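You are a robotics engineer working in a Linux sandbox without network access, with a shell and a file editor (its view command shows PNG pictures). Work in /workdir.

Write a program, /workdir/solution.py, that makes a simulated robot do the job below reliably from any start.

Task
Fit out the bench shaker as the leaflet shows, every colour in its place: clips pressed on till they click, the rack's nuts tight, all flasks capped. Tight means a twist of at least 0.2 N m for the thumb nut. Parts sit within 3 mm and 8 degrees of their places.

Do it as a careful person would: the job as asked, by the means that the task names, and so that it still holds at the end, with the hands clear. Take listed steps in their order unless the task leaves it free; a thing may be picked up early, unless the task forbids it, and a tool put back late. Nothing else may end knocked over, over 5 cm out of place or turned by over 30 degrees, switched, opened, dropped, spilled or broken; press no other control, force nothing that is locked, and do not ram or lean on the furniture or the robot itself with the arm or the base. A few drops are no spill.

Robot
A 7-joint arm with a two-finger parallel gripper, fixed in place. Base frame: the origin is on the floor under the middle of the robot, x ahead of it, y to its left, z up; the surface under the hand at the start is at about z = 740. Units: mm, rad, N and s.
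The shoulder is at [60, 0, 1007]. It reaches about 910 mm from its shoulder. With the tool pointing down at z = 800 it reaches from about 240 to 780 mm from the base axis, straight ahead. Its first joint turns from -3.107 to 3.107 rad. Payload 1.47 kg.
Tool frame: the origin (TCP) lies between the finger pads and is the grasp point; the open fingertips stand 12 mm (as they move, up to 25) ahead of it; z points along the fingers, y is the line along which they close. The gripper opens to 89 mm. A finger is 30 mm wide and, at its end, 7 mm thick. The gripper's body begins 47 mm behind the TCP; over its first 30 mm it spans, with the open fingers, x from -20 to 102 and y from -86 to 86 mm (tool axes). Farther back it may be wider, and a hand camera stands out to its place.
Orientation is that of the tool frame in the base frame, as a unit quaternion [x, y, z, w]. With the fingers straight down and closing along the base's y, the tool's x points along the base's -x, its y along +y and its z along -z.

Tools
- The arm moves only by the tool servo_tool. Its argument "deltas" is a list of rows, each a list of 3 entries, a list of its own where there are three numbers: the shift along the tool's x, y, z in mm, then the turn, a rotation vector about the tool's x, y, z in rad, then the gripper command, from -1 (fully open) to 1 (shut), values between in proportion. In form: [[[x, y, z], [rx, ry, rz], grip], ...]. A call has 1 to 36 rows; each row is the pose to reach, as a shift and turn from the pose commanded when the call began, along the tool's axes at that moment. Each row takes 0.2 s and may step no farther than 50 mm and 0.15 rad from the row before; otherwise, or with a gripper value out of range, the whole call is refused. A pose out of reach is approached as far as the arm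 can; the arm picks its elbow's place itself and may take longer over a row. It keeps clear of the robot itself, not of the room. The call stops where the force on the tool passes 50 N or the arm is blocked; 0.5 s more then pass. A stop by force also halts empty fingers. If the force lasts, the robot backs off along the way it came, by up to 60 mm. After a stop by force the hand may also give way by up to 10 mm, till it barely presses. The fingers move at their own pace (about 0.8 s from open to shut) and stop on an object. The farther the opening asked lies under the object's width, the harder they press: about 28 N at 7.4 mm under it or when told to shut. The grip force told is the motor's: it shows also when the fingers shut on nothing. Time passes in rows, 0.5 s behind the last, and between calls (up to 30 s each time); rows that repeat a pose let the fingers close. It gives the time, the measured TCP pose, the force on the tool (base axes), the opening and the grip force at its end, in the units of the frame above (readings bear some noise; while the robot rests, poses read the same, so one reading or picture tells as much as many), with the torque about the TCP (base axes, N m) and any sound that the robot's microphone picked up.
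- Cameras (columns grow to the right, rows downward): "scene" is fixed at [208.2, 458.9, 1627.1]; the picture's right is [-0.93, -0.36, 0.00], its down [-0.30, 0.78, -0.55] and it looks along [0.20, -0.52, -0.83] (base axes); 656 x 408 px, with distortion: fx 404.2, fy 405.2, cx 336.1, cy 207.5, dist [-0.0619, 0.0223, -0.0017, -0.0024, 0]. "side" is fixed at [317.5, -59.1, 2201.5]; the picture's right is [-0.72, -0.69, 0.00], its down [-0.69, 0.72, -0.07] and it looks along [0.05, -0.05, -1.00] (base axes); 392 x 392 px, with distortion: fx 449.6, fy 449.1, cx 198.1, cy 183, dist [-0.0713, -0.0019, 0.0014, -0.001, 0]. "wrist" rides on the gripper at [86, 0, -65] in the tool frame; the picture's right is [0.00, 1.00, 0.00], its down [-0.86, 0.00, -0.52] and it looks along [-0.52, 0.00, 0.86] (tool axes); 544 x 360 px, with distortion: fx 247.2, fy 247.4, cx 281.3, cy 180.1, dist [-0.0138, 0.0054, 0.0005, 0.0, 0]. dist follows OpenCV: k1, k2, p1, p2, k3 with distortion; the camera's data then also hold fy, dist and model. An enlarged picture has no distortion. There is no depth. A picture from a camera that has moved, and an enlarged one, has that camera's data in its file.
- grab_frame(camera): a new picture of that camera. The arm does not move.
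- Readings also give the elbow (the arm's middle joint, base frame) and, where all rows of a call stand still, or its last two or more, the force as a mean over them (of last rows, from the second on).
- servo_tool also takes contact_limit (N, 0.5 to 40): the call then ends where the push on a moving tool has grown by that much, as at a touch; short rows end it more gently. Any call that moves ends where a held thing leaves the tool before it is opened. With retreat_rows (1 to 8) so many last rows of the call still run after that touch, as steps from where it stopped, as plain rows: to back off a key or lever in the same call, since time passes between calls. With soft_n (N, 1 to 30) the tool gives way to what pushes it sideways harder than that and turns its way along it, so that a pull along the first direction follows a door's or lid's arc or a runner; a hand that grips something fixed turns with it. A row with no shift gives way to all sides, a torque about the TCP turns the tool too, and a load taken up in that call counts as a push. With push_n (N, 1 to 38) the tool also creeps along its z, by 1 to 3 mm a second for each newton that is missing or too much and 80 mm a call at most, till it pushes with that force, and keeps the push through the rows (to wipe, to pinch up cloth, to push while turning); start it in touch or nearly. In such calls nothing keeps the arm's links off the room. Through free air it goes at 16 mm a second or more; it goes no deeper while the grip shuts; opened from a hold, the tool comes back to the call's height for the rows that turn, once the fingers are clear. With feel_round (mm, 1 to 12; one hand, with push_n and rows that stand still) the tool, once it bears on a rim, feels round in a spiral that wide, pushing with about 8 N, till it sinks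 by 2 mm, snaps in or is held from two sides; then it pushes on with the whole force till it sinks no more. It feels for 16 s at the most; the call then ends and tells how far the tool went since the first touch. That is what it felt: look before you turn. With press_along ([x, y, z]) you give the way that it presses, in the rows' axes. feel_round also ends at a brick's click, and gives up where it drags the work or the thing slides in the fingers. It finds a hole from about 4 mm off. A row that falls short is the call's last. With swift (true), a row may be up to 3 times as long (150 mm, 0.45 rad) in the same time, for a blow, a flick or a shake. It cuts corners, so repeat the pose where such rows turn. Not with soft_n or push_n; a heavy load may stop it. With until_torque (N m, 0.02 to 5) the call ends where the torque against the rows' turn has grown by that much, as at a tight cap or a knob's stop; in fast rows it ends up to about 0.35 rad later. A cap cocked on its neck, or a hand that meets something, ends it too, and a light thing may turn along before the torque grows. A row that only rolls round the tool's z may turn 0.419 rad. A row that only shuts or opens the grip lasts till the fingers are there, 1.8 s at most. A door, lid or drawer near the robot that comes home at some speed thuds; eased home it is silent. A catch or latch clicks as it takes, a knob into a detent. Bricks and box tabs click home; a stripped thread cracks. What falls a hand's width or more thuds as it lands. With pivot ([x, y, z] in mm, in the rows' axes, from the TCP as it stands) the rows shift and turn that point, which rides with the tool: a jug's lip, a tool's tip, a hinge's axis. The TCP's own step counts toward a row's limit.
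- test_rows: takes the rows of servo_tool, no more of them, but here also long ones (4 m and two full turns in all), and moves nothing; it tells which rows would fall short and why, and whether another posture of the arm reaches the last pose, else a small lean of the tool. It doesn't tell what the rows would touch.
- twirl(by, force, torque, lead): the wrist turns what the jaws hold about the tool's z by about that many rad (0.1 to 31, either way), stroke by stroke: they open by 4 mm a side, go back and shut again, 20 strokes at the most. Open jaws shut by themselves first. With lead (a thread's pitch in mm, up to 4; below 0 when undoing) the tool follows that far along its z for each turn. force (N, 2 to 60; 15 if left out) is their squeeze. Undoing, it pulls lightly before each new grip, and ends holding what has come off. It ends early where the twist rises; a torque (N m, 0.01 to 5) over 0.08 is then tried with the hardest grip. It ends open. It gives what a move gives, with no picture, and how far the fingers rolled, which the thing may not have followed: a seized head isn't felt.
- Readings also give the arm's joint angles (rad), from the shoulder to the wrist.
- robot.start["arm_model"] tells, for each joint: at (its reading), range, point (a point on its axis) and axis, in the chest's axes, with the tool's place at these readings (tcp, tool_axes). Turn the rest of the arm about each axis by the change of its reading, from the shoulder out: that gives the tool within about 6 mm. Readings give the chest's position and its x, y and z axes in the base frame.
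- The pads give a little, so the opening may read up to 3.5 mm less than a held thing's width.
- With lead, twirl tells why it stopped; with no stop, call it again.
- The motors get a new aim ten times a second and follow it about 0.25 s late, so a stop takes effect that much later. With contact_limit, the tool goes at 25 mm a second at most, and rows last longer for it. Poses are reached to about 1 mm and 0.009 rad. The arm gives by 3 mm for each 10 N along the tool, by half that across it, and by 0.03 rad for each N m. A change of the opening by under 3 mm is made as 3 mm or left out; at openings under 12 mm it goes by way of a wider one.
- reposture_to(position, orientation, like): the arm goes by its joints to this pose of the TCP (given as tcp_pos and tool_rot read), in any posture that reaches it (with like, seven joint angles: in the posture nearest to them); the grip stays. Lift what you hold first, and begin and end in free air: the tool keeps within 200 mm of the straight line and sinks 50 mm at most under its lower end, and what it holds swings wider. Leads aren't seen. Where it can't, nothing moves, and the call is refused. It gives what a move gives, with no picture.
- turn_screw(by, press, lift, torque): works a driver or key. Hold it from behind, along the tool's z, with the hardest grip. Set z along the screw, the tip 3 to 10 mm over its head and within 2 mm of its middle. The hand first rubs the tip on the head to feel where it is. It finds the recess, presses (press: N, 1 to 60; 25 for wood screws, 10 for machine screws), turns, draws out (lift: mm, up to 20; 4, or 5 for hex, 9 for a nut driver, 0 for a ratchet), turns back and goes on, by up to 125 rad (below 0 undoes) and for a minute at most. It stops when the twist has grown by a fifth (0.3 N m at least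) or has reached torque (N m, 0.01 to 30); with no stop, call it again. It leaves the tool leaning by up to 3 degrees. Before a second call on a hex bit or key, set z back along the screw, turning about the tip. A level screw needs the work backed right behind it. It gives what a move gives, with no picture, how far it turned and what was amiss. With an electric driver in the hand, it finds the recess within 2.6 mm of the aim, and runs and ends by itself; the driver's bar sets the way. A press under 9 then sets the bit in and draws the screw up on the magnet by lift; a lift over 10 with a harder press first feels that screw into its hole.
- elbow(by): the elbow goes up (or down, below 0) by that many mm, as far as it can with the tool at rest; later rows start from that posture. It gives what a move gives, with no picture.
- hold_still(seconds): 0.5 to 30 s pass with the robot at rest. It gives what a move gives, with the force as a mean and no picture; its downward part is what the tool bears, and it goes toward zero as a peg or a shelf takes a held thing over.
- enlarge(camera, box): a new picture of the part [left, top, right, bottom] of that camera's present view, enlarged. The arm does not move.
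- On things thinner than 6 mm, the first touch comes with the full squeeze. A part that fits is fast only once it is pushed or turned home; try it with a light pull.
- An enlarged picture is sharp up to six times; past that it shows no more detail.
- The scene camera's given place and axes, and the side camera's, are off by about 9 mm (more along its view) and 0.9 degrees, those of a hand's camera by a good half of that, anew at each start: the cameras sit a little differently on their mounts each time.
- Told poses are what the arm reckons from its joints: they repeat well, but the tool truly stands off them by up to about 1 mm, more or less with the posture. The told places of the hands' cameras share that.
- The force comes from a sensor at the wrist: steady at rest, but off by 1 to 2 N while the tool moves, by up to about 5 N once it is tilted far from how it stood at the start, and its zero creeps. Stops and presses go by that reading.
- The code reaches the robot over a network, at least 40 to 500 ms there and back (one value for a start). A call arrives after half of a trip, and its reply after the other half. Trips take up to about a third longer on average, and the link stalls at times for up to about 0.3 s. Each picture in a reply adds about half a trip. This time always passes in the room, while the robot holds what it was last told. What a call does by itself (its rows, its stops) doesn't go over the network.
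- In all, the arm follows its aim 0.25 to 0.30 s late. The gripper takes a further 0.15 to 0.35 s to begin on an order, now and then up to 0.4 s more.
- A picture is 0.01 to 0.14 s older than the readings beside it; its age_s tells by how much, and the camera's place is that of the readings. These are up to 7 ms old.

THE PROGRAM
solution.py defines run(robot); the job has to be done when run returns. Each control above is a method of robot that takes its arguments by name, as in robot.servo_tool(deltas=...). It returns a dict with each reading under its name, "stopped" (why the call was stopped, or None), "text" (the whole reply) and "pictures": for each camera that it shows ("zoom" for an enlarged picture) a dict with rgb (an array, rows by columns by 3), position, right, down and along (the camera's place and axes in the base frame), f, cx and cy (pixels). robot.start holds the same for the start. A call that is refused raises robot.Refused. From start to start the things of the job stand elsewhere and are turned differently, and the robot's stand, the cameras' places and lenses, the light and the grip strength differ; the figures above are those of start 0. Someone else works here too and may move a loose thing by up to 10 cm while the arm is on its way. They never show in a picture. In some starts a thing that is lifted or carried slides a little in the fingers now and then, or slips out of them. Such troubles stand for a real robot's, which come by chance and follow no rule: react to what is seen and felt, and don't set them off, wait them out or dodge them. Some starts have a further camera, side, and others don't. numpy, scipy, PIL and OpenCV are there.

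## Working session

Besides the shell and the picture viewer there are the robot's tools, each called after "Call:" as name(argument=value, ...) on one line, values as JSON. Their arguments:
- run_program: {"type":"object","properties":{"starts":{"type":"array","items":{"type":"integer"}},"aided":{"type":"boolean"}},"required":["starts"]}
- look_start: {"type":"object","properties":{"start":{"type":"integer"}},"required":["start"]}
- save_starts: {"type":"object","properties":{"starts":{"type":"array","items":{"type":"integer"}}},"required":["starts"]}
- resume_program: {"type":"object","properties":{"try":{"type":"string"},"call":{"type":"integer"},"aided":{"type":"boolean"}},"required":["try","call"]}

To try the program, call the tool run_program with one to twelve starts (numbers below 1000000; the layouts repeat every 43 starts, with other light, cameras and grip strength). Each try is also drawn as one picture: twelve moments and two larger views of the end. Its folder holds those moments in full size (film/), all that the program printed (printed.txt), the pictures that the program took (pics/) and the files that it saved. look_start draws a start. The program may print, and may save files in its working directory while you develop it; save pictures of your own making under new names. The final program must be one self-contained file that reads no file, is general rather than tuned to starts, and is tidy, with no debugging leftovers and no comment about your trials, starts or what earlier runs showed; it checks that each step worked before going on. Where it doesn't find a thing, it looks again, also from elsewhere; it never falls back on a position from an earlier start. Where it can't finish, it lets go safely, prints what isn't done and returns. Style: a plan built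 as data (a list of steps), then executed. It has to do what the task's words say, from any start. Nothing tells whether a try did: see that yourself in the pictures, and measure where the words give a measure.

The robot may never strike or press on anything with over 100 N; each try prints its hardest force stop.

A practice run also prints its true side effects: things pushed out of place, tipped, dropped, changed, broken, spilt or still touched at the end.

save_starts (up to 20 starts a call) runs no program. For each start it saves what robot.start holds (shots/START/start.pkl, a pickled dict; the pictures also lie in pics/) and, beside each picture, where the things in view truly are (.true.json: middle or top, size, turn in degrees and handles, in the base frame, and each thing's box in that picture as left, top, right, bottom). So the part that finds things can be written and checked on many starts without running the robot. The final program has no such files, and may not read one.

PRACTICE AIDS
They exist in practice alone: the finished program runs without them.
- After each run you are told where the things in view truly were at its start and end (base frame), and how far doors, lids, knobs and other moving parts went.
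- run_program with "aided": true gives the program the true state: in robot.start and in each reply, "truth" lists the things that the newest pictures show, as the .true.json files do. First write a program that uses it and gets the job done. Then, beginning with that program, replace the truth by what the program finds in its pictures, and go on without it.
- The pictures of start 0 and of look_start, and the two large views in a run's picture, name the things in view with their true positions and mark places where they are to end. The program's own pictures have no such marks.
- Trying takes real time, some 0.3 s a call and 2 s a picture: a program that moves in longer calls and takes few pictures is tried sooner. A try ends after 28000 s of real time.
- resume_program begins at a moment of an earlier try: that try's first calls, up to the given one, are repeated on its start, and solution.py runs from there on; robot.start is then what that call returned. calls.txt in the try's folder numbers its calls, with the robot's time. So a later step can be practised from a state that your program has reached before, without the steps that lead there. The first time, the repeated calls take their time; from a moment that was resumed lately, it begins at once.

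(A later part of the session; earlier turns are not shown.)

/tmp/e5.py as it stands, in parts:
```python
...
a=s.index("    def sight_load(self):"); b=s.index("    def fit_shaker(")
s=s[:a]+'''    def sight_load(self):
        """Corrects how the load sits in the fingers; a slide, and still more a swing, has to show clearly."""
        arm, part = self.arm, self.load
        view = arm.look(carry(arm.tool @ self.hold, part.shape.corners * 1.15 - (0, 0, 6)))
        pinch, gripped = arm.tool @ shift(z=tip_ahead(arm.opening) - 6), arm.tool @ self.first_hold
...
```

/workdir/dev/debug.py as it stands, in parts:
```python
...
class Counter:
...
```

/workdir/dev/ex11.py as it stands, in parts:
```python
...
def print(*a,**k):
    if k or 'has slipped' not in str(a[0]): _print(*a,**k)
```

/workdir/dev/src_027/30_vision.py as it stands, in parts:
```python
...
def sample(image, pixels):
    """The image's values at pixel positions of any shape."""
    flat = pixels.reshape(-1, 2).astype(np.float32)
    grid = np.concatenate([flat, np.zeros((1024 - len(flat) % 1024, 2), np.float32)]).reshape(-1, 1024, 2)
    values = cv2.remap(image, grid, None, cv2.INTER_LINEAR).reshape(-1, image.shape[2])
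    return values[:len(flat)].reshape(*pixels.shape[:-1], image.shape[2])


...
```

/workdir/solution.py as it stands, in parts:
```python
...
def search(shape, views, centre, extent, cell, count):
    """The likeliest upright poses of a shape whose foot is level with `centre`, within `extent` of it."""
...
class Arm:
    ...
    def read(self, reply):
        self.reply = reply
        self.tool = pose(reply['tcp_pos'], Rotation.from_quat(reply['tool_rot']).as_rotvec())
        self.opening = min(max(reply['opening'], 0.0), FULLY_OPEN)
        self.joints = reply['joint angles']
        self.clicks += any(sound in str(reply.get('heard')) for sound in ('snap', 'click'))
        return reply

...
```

```bash
cd /workdir && python3 - <<'E'
import ast,re,collections,tokenize,io
src=open('solution.py').read(); t=ast.parse(src)
names=collections.Counter(re.findall(r'[A-Za-z_]\w*',src))
defs=[]
for n in ast.walk(t):
    if isinstance(n,(ast.FunctionDef,ast.ClassDef)): defs.append(n.name)
    if isinstance(n,(ast.Import,ast.ImportFrom)): defs+= [a.asname or a.name for a in n.names]
for n in t.body:
    if isinstance(n,ast.Assign):
        defs+=[x.id for y in n.targets for x in ast.walk(y) if isinstance(x,ast.Name)]
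print('unused',[d for d in defs if names[d]<2])
for f in ast.walk(t):
    if isinstance(f,ast.FunctionDef):
        st={x.id for x in ast.walk(f) if isinstance(x,ast.Name) and isinstance(x.ctx,ast.Store)}
        ld={x.id for x in ast.walk(f) if isinstance(x,ast.Name) and isinstance(x.ctx,ast.Load)}
        args={a.arg for a in f.args.args}-{'self'}
        u=(st|args)-ld-{'_'}
        if u: print(f.name,u)
print([l for l in src.split('\n') if re.search(r'\b(trial|start \d|debug|TODO|earlier run|practice|tuned)\b',l,re.I)])
for tok in tokenize.generate_tokens(io.StringIO(src).readline):
    if tok.type==tokenize.COMMENT: print(tok.start[0],tok.string)
E
grep -n "print(" solution.py
python3 - <<'E'
import glob,cv2,numpy as np
ims=[]
for d in sorted(glob.glob('/workdir/runs/027_start*')):
    f=sorted(glob.glob(d+'/pics/*.png'))[-2]
    im=cv2.resize(cv2.imread(f),(480,318)); im=(255*(im/255.)**0.7).astype('uint8')
    cv2.putText(im,d[-3:],(5,20),0,0.7,(0,255,255),2); ims.append(im)
cv2.imwrite('/tmp/a.png',np.vstack([np.hstack(ims[k:k+3]) for k in range(0,12,3)]))
E
```

```text
unused []
search {'score'}
least_costs {'cost'}
[]
30 # ------------------------------------------------------------------ geometry
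187 # ------------------------------------------------------------------ shapes
188 # An edge is cut into pieces of five points each.  A part's frame stands in the
189 # middle of its foot, z up; the shaker's lies in the middle of the platform's
190 # top, x to the back and y to the left.
214 # what the hand must keep clear of, and what blocks the view
215 # edges that stay where they are from wherever one looks
216 # round walls (radius, z, radius, z, x, y), whose outlines show
217 # plates (half length, half width, z, z), whose outlines show
218 # round bottoms (radius, z of the centre), whose outlines show
219 # points on or in it at which a picture shows its colour
220 # the least turn that leaves it unchanged; 0 if it is round
221 # its tilt on its side, in degrees
266 # of the trays' floors under the platform
328 # The leaflet's drawing "from above" is the fitted-out platform at a smaller scale.
365 # ------------------------------------------------------------------ pictures
443 # how well its edges met the last pictures, up to 1
444 # what is mounted on it
582 # Unknown: the shaker's place and heading, the mount's error, and the arm's own small error in each view.
788 # ------------------------------------------------------------------ the arm
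792 # the farthest from the shoulder that the wrist is sent
821 # poses that the robot has declined, or from which a grip has failed
835 # -- what it can reach
892 # -- moving
941 # -- looking
965 # ------------------------------------------------------------------ the bench
973 # if not, the part may turn in the fingers, so it is only taken to free ground
986 # of a fit that is believed
987 # from the first touch of its holder down to its place
989 # to lay it down for a new grip: (tilt as it is let go, tilt at rest)
991 # in or on which it stands in its tray
992 # about its own axis, when it lies on its side
1012 # over the bench, where the hand is clear of everything
1013 # twists of the hand for views from four sides
1031 # (shape, pose in the shaker's frame) of the places on the platform
1032 # (shape, colour) for each search of the whole bench that has found nothing
1033 # the part in the hand
1034 # its pose in the tool frame
1035 # the same as it was gripped
1045 # -- room to move
1197 # -- finding things
1312 # the platform's sides overhang
1408 # -- close looks
1479 # ------------------------------------------------------------------ choosing how to hold
1481 # how far off a part the hand stops to look
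1482 # how much wider than a part the fingers open
1483 # Where on the pads a part is pinched: off their middle, from their end, and what that costs in firmness.
1485 # For the fingertips, the hand and the wrist: the least room, ample room, and how little a lack of it counts.
1487 # By how much that room is cut: after a grip has failed, as a rule, and when there is no other way.
1583 # by how much the least room is cut
1595 # a camera that hangs low sees little
1671 # a load that has missed one holder may well miss another
1757 # ------------------------------------------------------------------ the job
1759 # the push with which a part is set down
1760 # the pushes that are tried on a clip, one after the other
1763 # at a step before the next one is taken
1764 # of one and the same trouble among them
1769 # a method of Fitter
1771 # the part's place, in the shaker's frame
1773 # the step that it builds on
1819 # -- picking and placing
1962 # -- the steps
2015 # -- carrying on
2103 # whatever ends the job, the hand still has to let go safely
2055:                print(f'{step}: {trouble}')
2104:        print(f'stopped: {trouble}')
2108:        print(f'the hand may not be clear: {trouble}')
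2110:    print(f'not done: {left}' if left else 'the shaker is fitted out')
```

View /tmp/a.png

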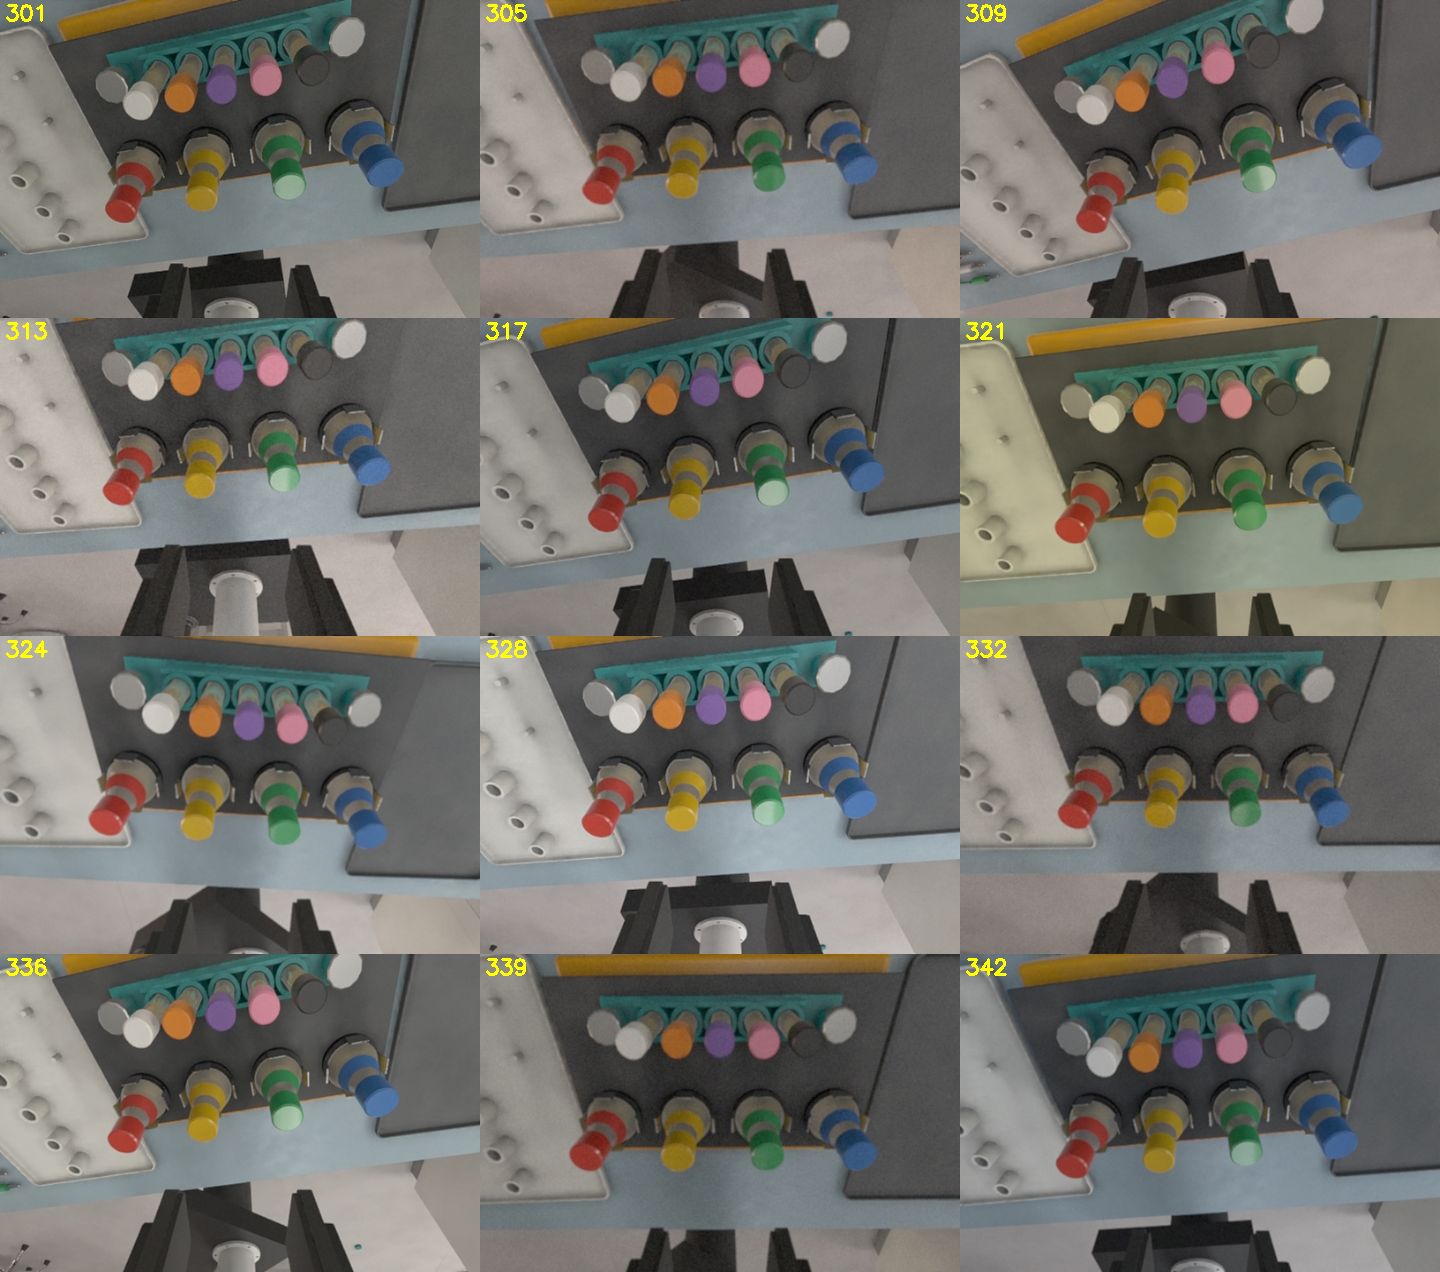

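```bash
cd /workdir && grep -n -A22 "^def search(" solution.py | grep -n score; grep -n -A16 "def least_costs" solution.py | grep cost
python3 - <<'E'
import glob,cv2,numpy as np
ims=[]
for s in (336,328):
    F=sorted(glob.glob(f'/workdir/runs/027_start{s}/pics/*zoom*.png'))
    for f in F[3:6]:
        im=cv2.resize(cv2.imread(f),(480,318)); im=(255*(im/255.)**0.7).astype('uint8')
        cv2.putText(im,f'{s} '+f.split('/')[-1],(5,20),0,0.6,(0,255,255),2); ims.append(im)
cv2.imwrite('/tmp/a.png',np.vstack([np.hstack(ims[k:k+3]) for k in range(0,6,3)]))
E
```

```text
11:615-    scores = np.zeros((len(yaws), len(steps), len(steps)), np.float32)
1567:def least_costs(shape, grasps, up, on_ground):
1568-    """What a stand costs at least with each grasp, for a part in whose frame `up` is the vertical."""
1570-    costs = tilt_cost(np.arccos(np.clip(-verticals[..., 2], -1, 1)))
1571-    for cost, vertical, grasp in zip(costs, verticals, grasps * on_ground):
1572-        cost += cramp_cost((points @ vertical[:, :3].T).min(0) + vertical[:, 3]
1574-    return costs.min(1)
```

View /tmp/a.png

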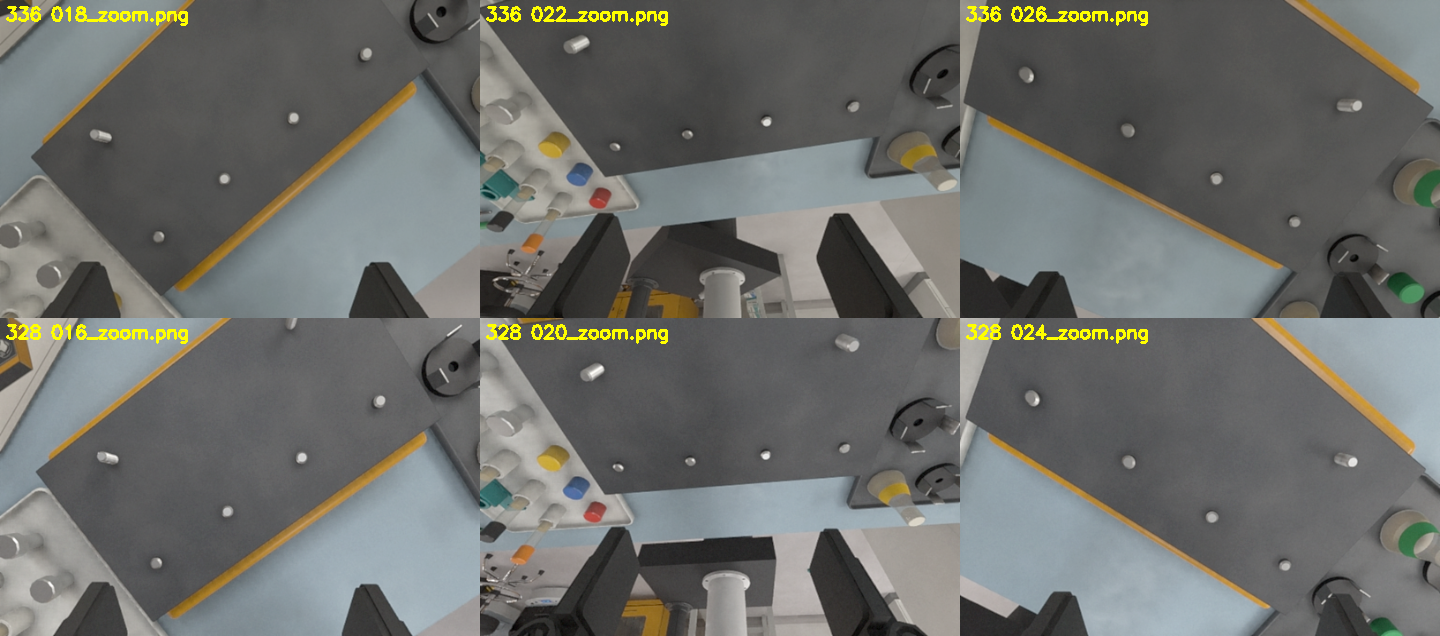

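```bash
cd /workdir && python3 - <<'E'
import glob,cv2,numpy as np
ims=[]
F=sorted(glob.glob('/workdir/runs/027_start336/pics/*zoom*.png'))
for f in F[8:17]:
    im=cv2.resize(cv2.imread(f),(480,318)); im=(255*(im/255.)**0.7).astype('uint8')
    cv2.putText(im,f.split('/')[-1],(5,20),0,0.6,(0,255,255),2); ims.append(im)
cv2.imwrite('/tmp/a.png',np.vstack([np.hstack(ims[k:k+3]) for k in range(0,9,3)]))
E
cmp solution.py runs/027_start342/solution.py && echo same
```

```text
same
```

View /tmp/a.png

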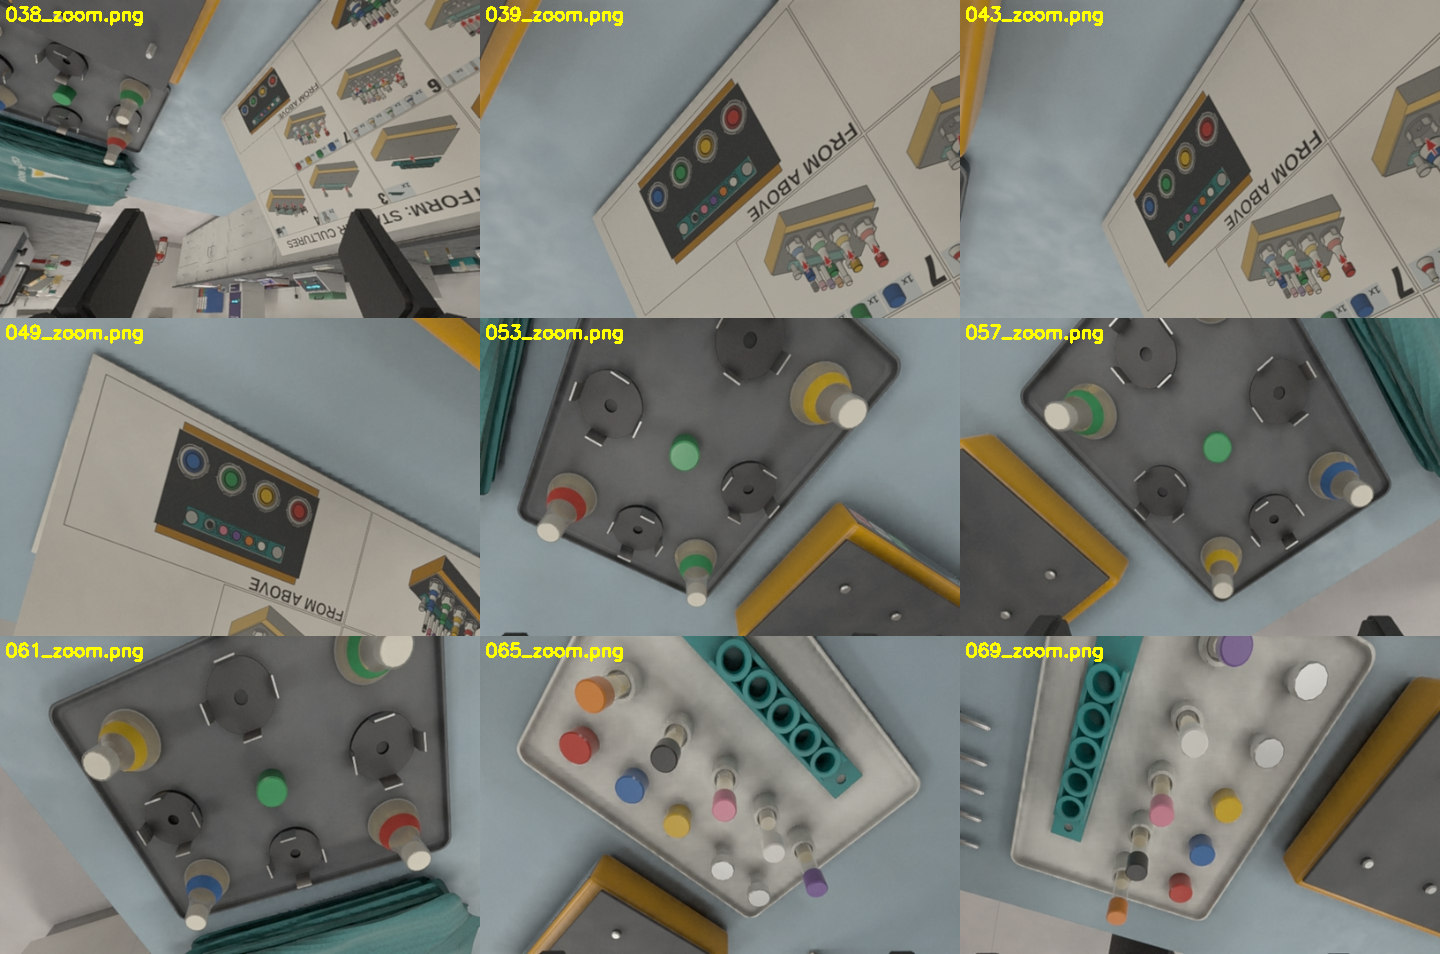

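```bash
cd /workdir && python3 - <<'E'
import cv2,numpy as np
a=cv2.resize(cv2.imread('start0/pics/000_side.png'),(816,816),interpolation=cv2.INTER_CUBIC)
b=cv2.imread('runs/027_start301/film/00_0s.png'); b=cv2.resize(b,(int(b.shape[1]*816/b.shape[0]),816),interpolation=cv2.INTER_CUBIC)[:,:800]
cv2.imwrite('/tmp/a.png',(255*(np.hstack([a,b])/255.)**0.7).astype('uint8'))
E
```

```text
(no output)
```

View /tmp/a.png

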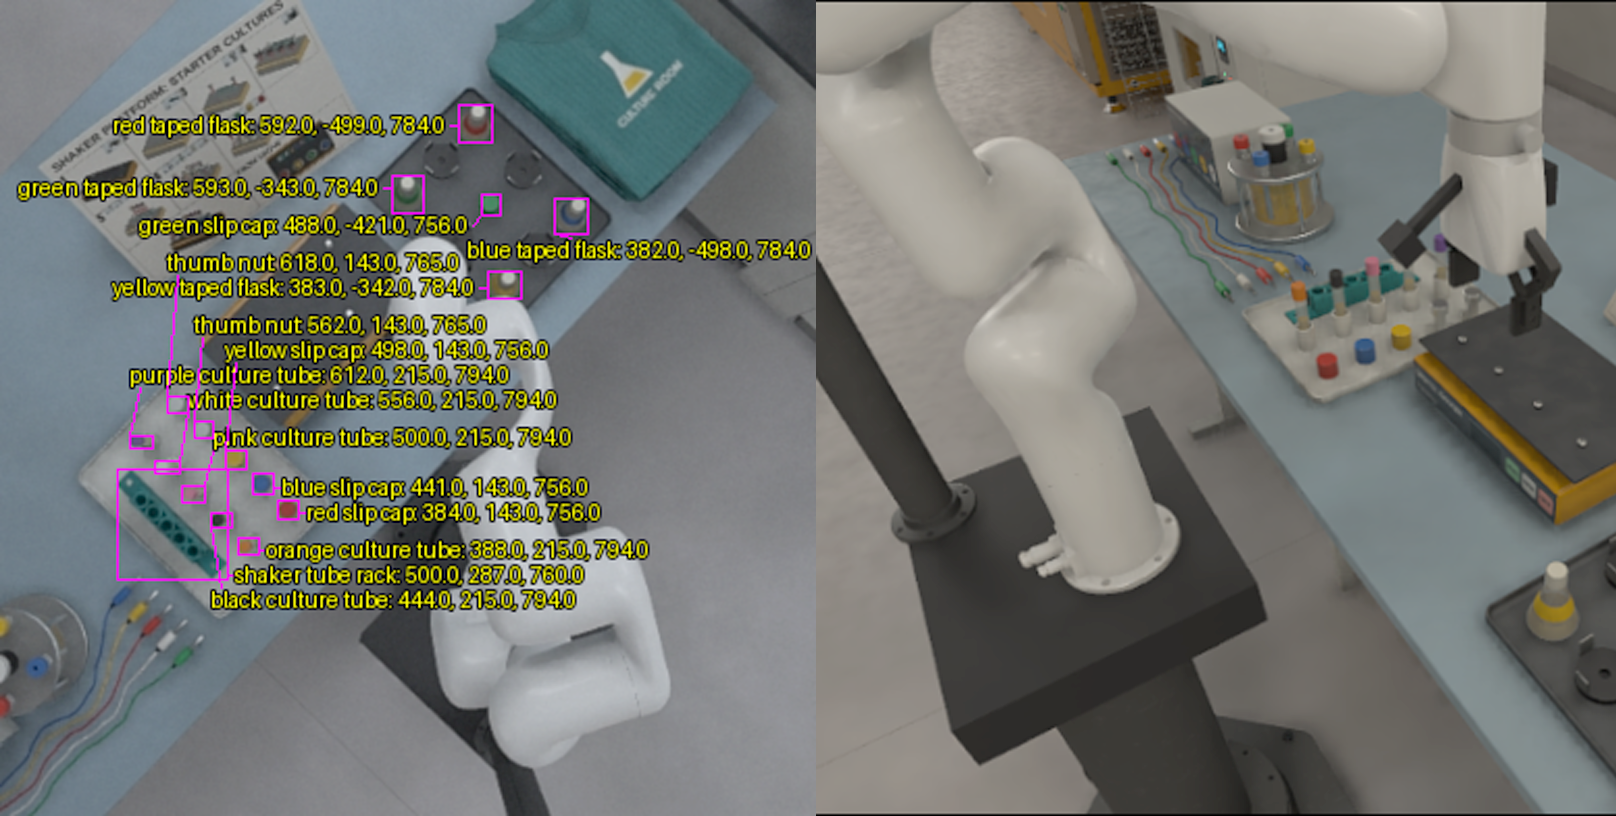

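```bash
cd /workdir && python3 - <<'E'
import glob,cv2,json,numpy as np
def cam(f):
    j=json.load(open(f[:-4]+'.json')); return j,np.array([j['right'],j['down'],j['along']]),np.array(j['position'])
f=sorted(glob.glob('runs/027_start336/pics/*.png'))[-2]; j,R,p=cam(f); h,w=cv2.imread(f).shape[:2]
u,v=358*w/480,(1246-954)*h/318
d=R.T@[(u-j['cx'])/j['f'],(v-j['cy'])/j['f'],1]; P=p-d*p[2]/d[2]; print('floor point',P.round())
ims=[]
for f in sorted(glob.glob('runs/027_start336/pics/*.png'))[:40]:
    j,R,p=cam(f); q=R@(P-p); im=cv2.imread(f)
    if q[2]>0:
        u,v=j['f']*q[:2]/q[2]+(j['cx'],j['cy'])
        if 0<u<im.shape[1] and 0<v<im.shape[0]:
            c=cv2.resize(cv2.getRectSubPix(im,(100,100),(float(u),float(v))),(300,300)); cv2.putText(c,f.split('/')[-1],(5,20),0,0.6,(0,255,255),2); ims.append(c); print(f)
if ims: cv2.imwrite('/tmp/a.png',np.hstack(ims[:5]))
# teal blobs on plain floor in the pictures taken before any grip, all tries
out=[]
for d in sorted(glob.glob('runs/027_start*')):
    for f in sorted(glob.glob(d+'/pics/*.png'))[:14]:
        im=cv2.imread(f); j,R,p=cam(f); H=cv2.cvtColor(im,cv2.COLOR_BGR2HSV)
        m=((H[...,0]>78)&(H[...,0]<98)&(H[...,1]>90)&(H[...,2]>40)).astype('uint8')
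        n,l,st,ce=cv2.connectedComponentsWithStats(m)
        for k in range(1,n):
            dd=R.T@[(ce[k][0]-j['cx'])/j['f'],(ce[k][1]-j['cy'])/j['f'],1]; Q=p-dd*p[2]/dd[2]
            c=cv2.getRectSubPix(im,(60,60),tuple(map(float,ce[k])))
            if 6<st[k,4]<200 and dd[2]<0 and np.hypot(*Q[:2])<750 and np.median(cv2.cvtColor(c,cv2.COLOR_BGR2HSV)[...,1])<50 and Q[1]<-150 and Q[0]<400:
                print(f,Q.round()); c=cv2.resize(c,(300,300)); cv2.putText(c,d[-3:]+' '+f.split('/')[-1],(5,20),0,0.6,(0,255,255),2); out.append(c)
if ims or out: cv2.imwrite('/tmp/a.png',np.hstack((ims[:2]+out)[:5]))
E
```

```text
floor point [ -472. -1531.     0.]
runs/027_start336/pics/022_zoom.png
```

View /tmp/a.png

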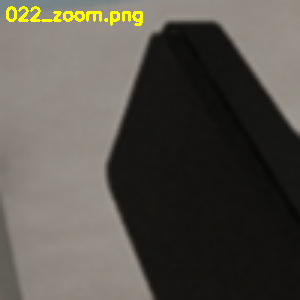

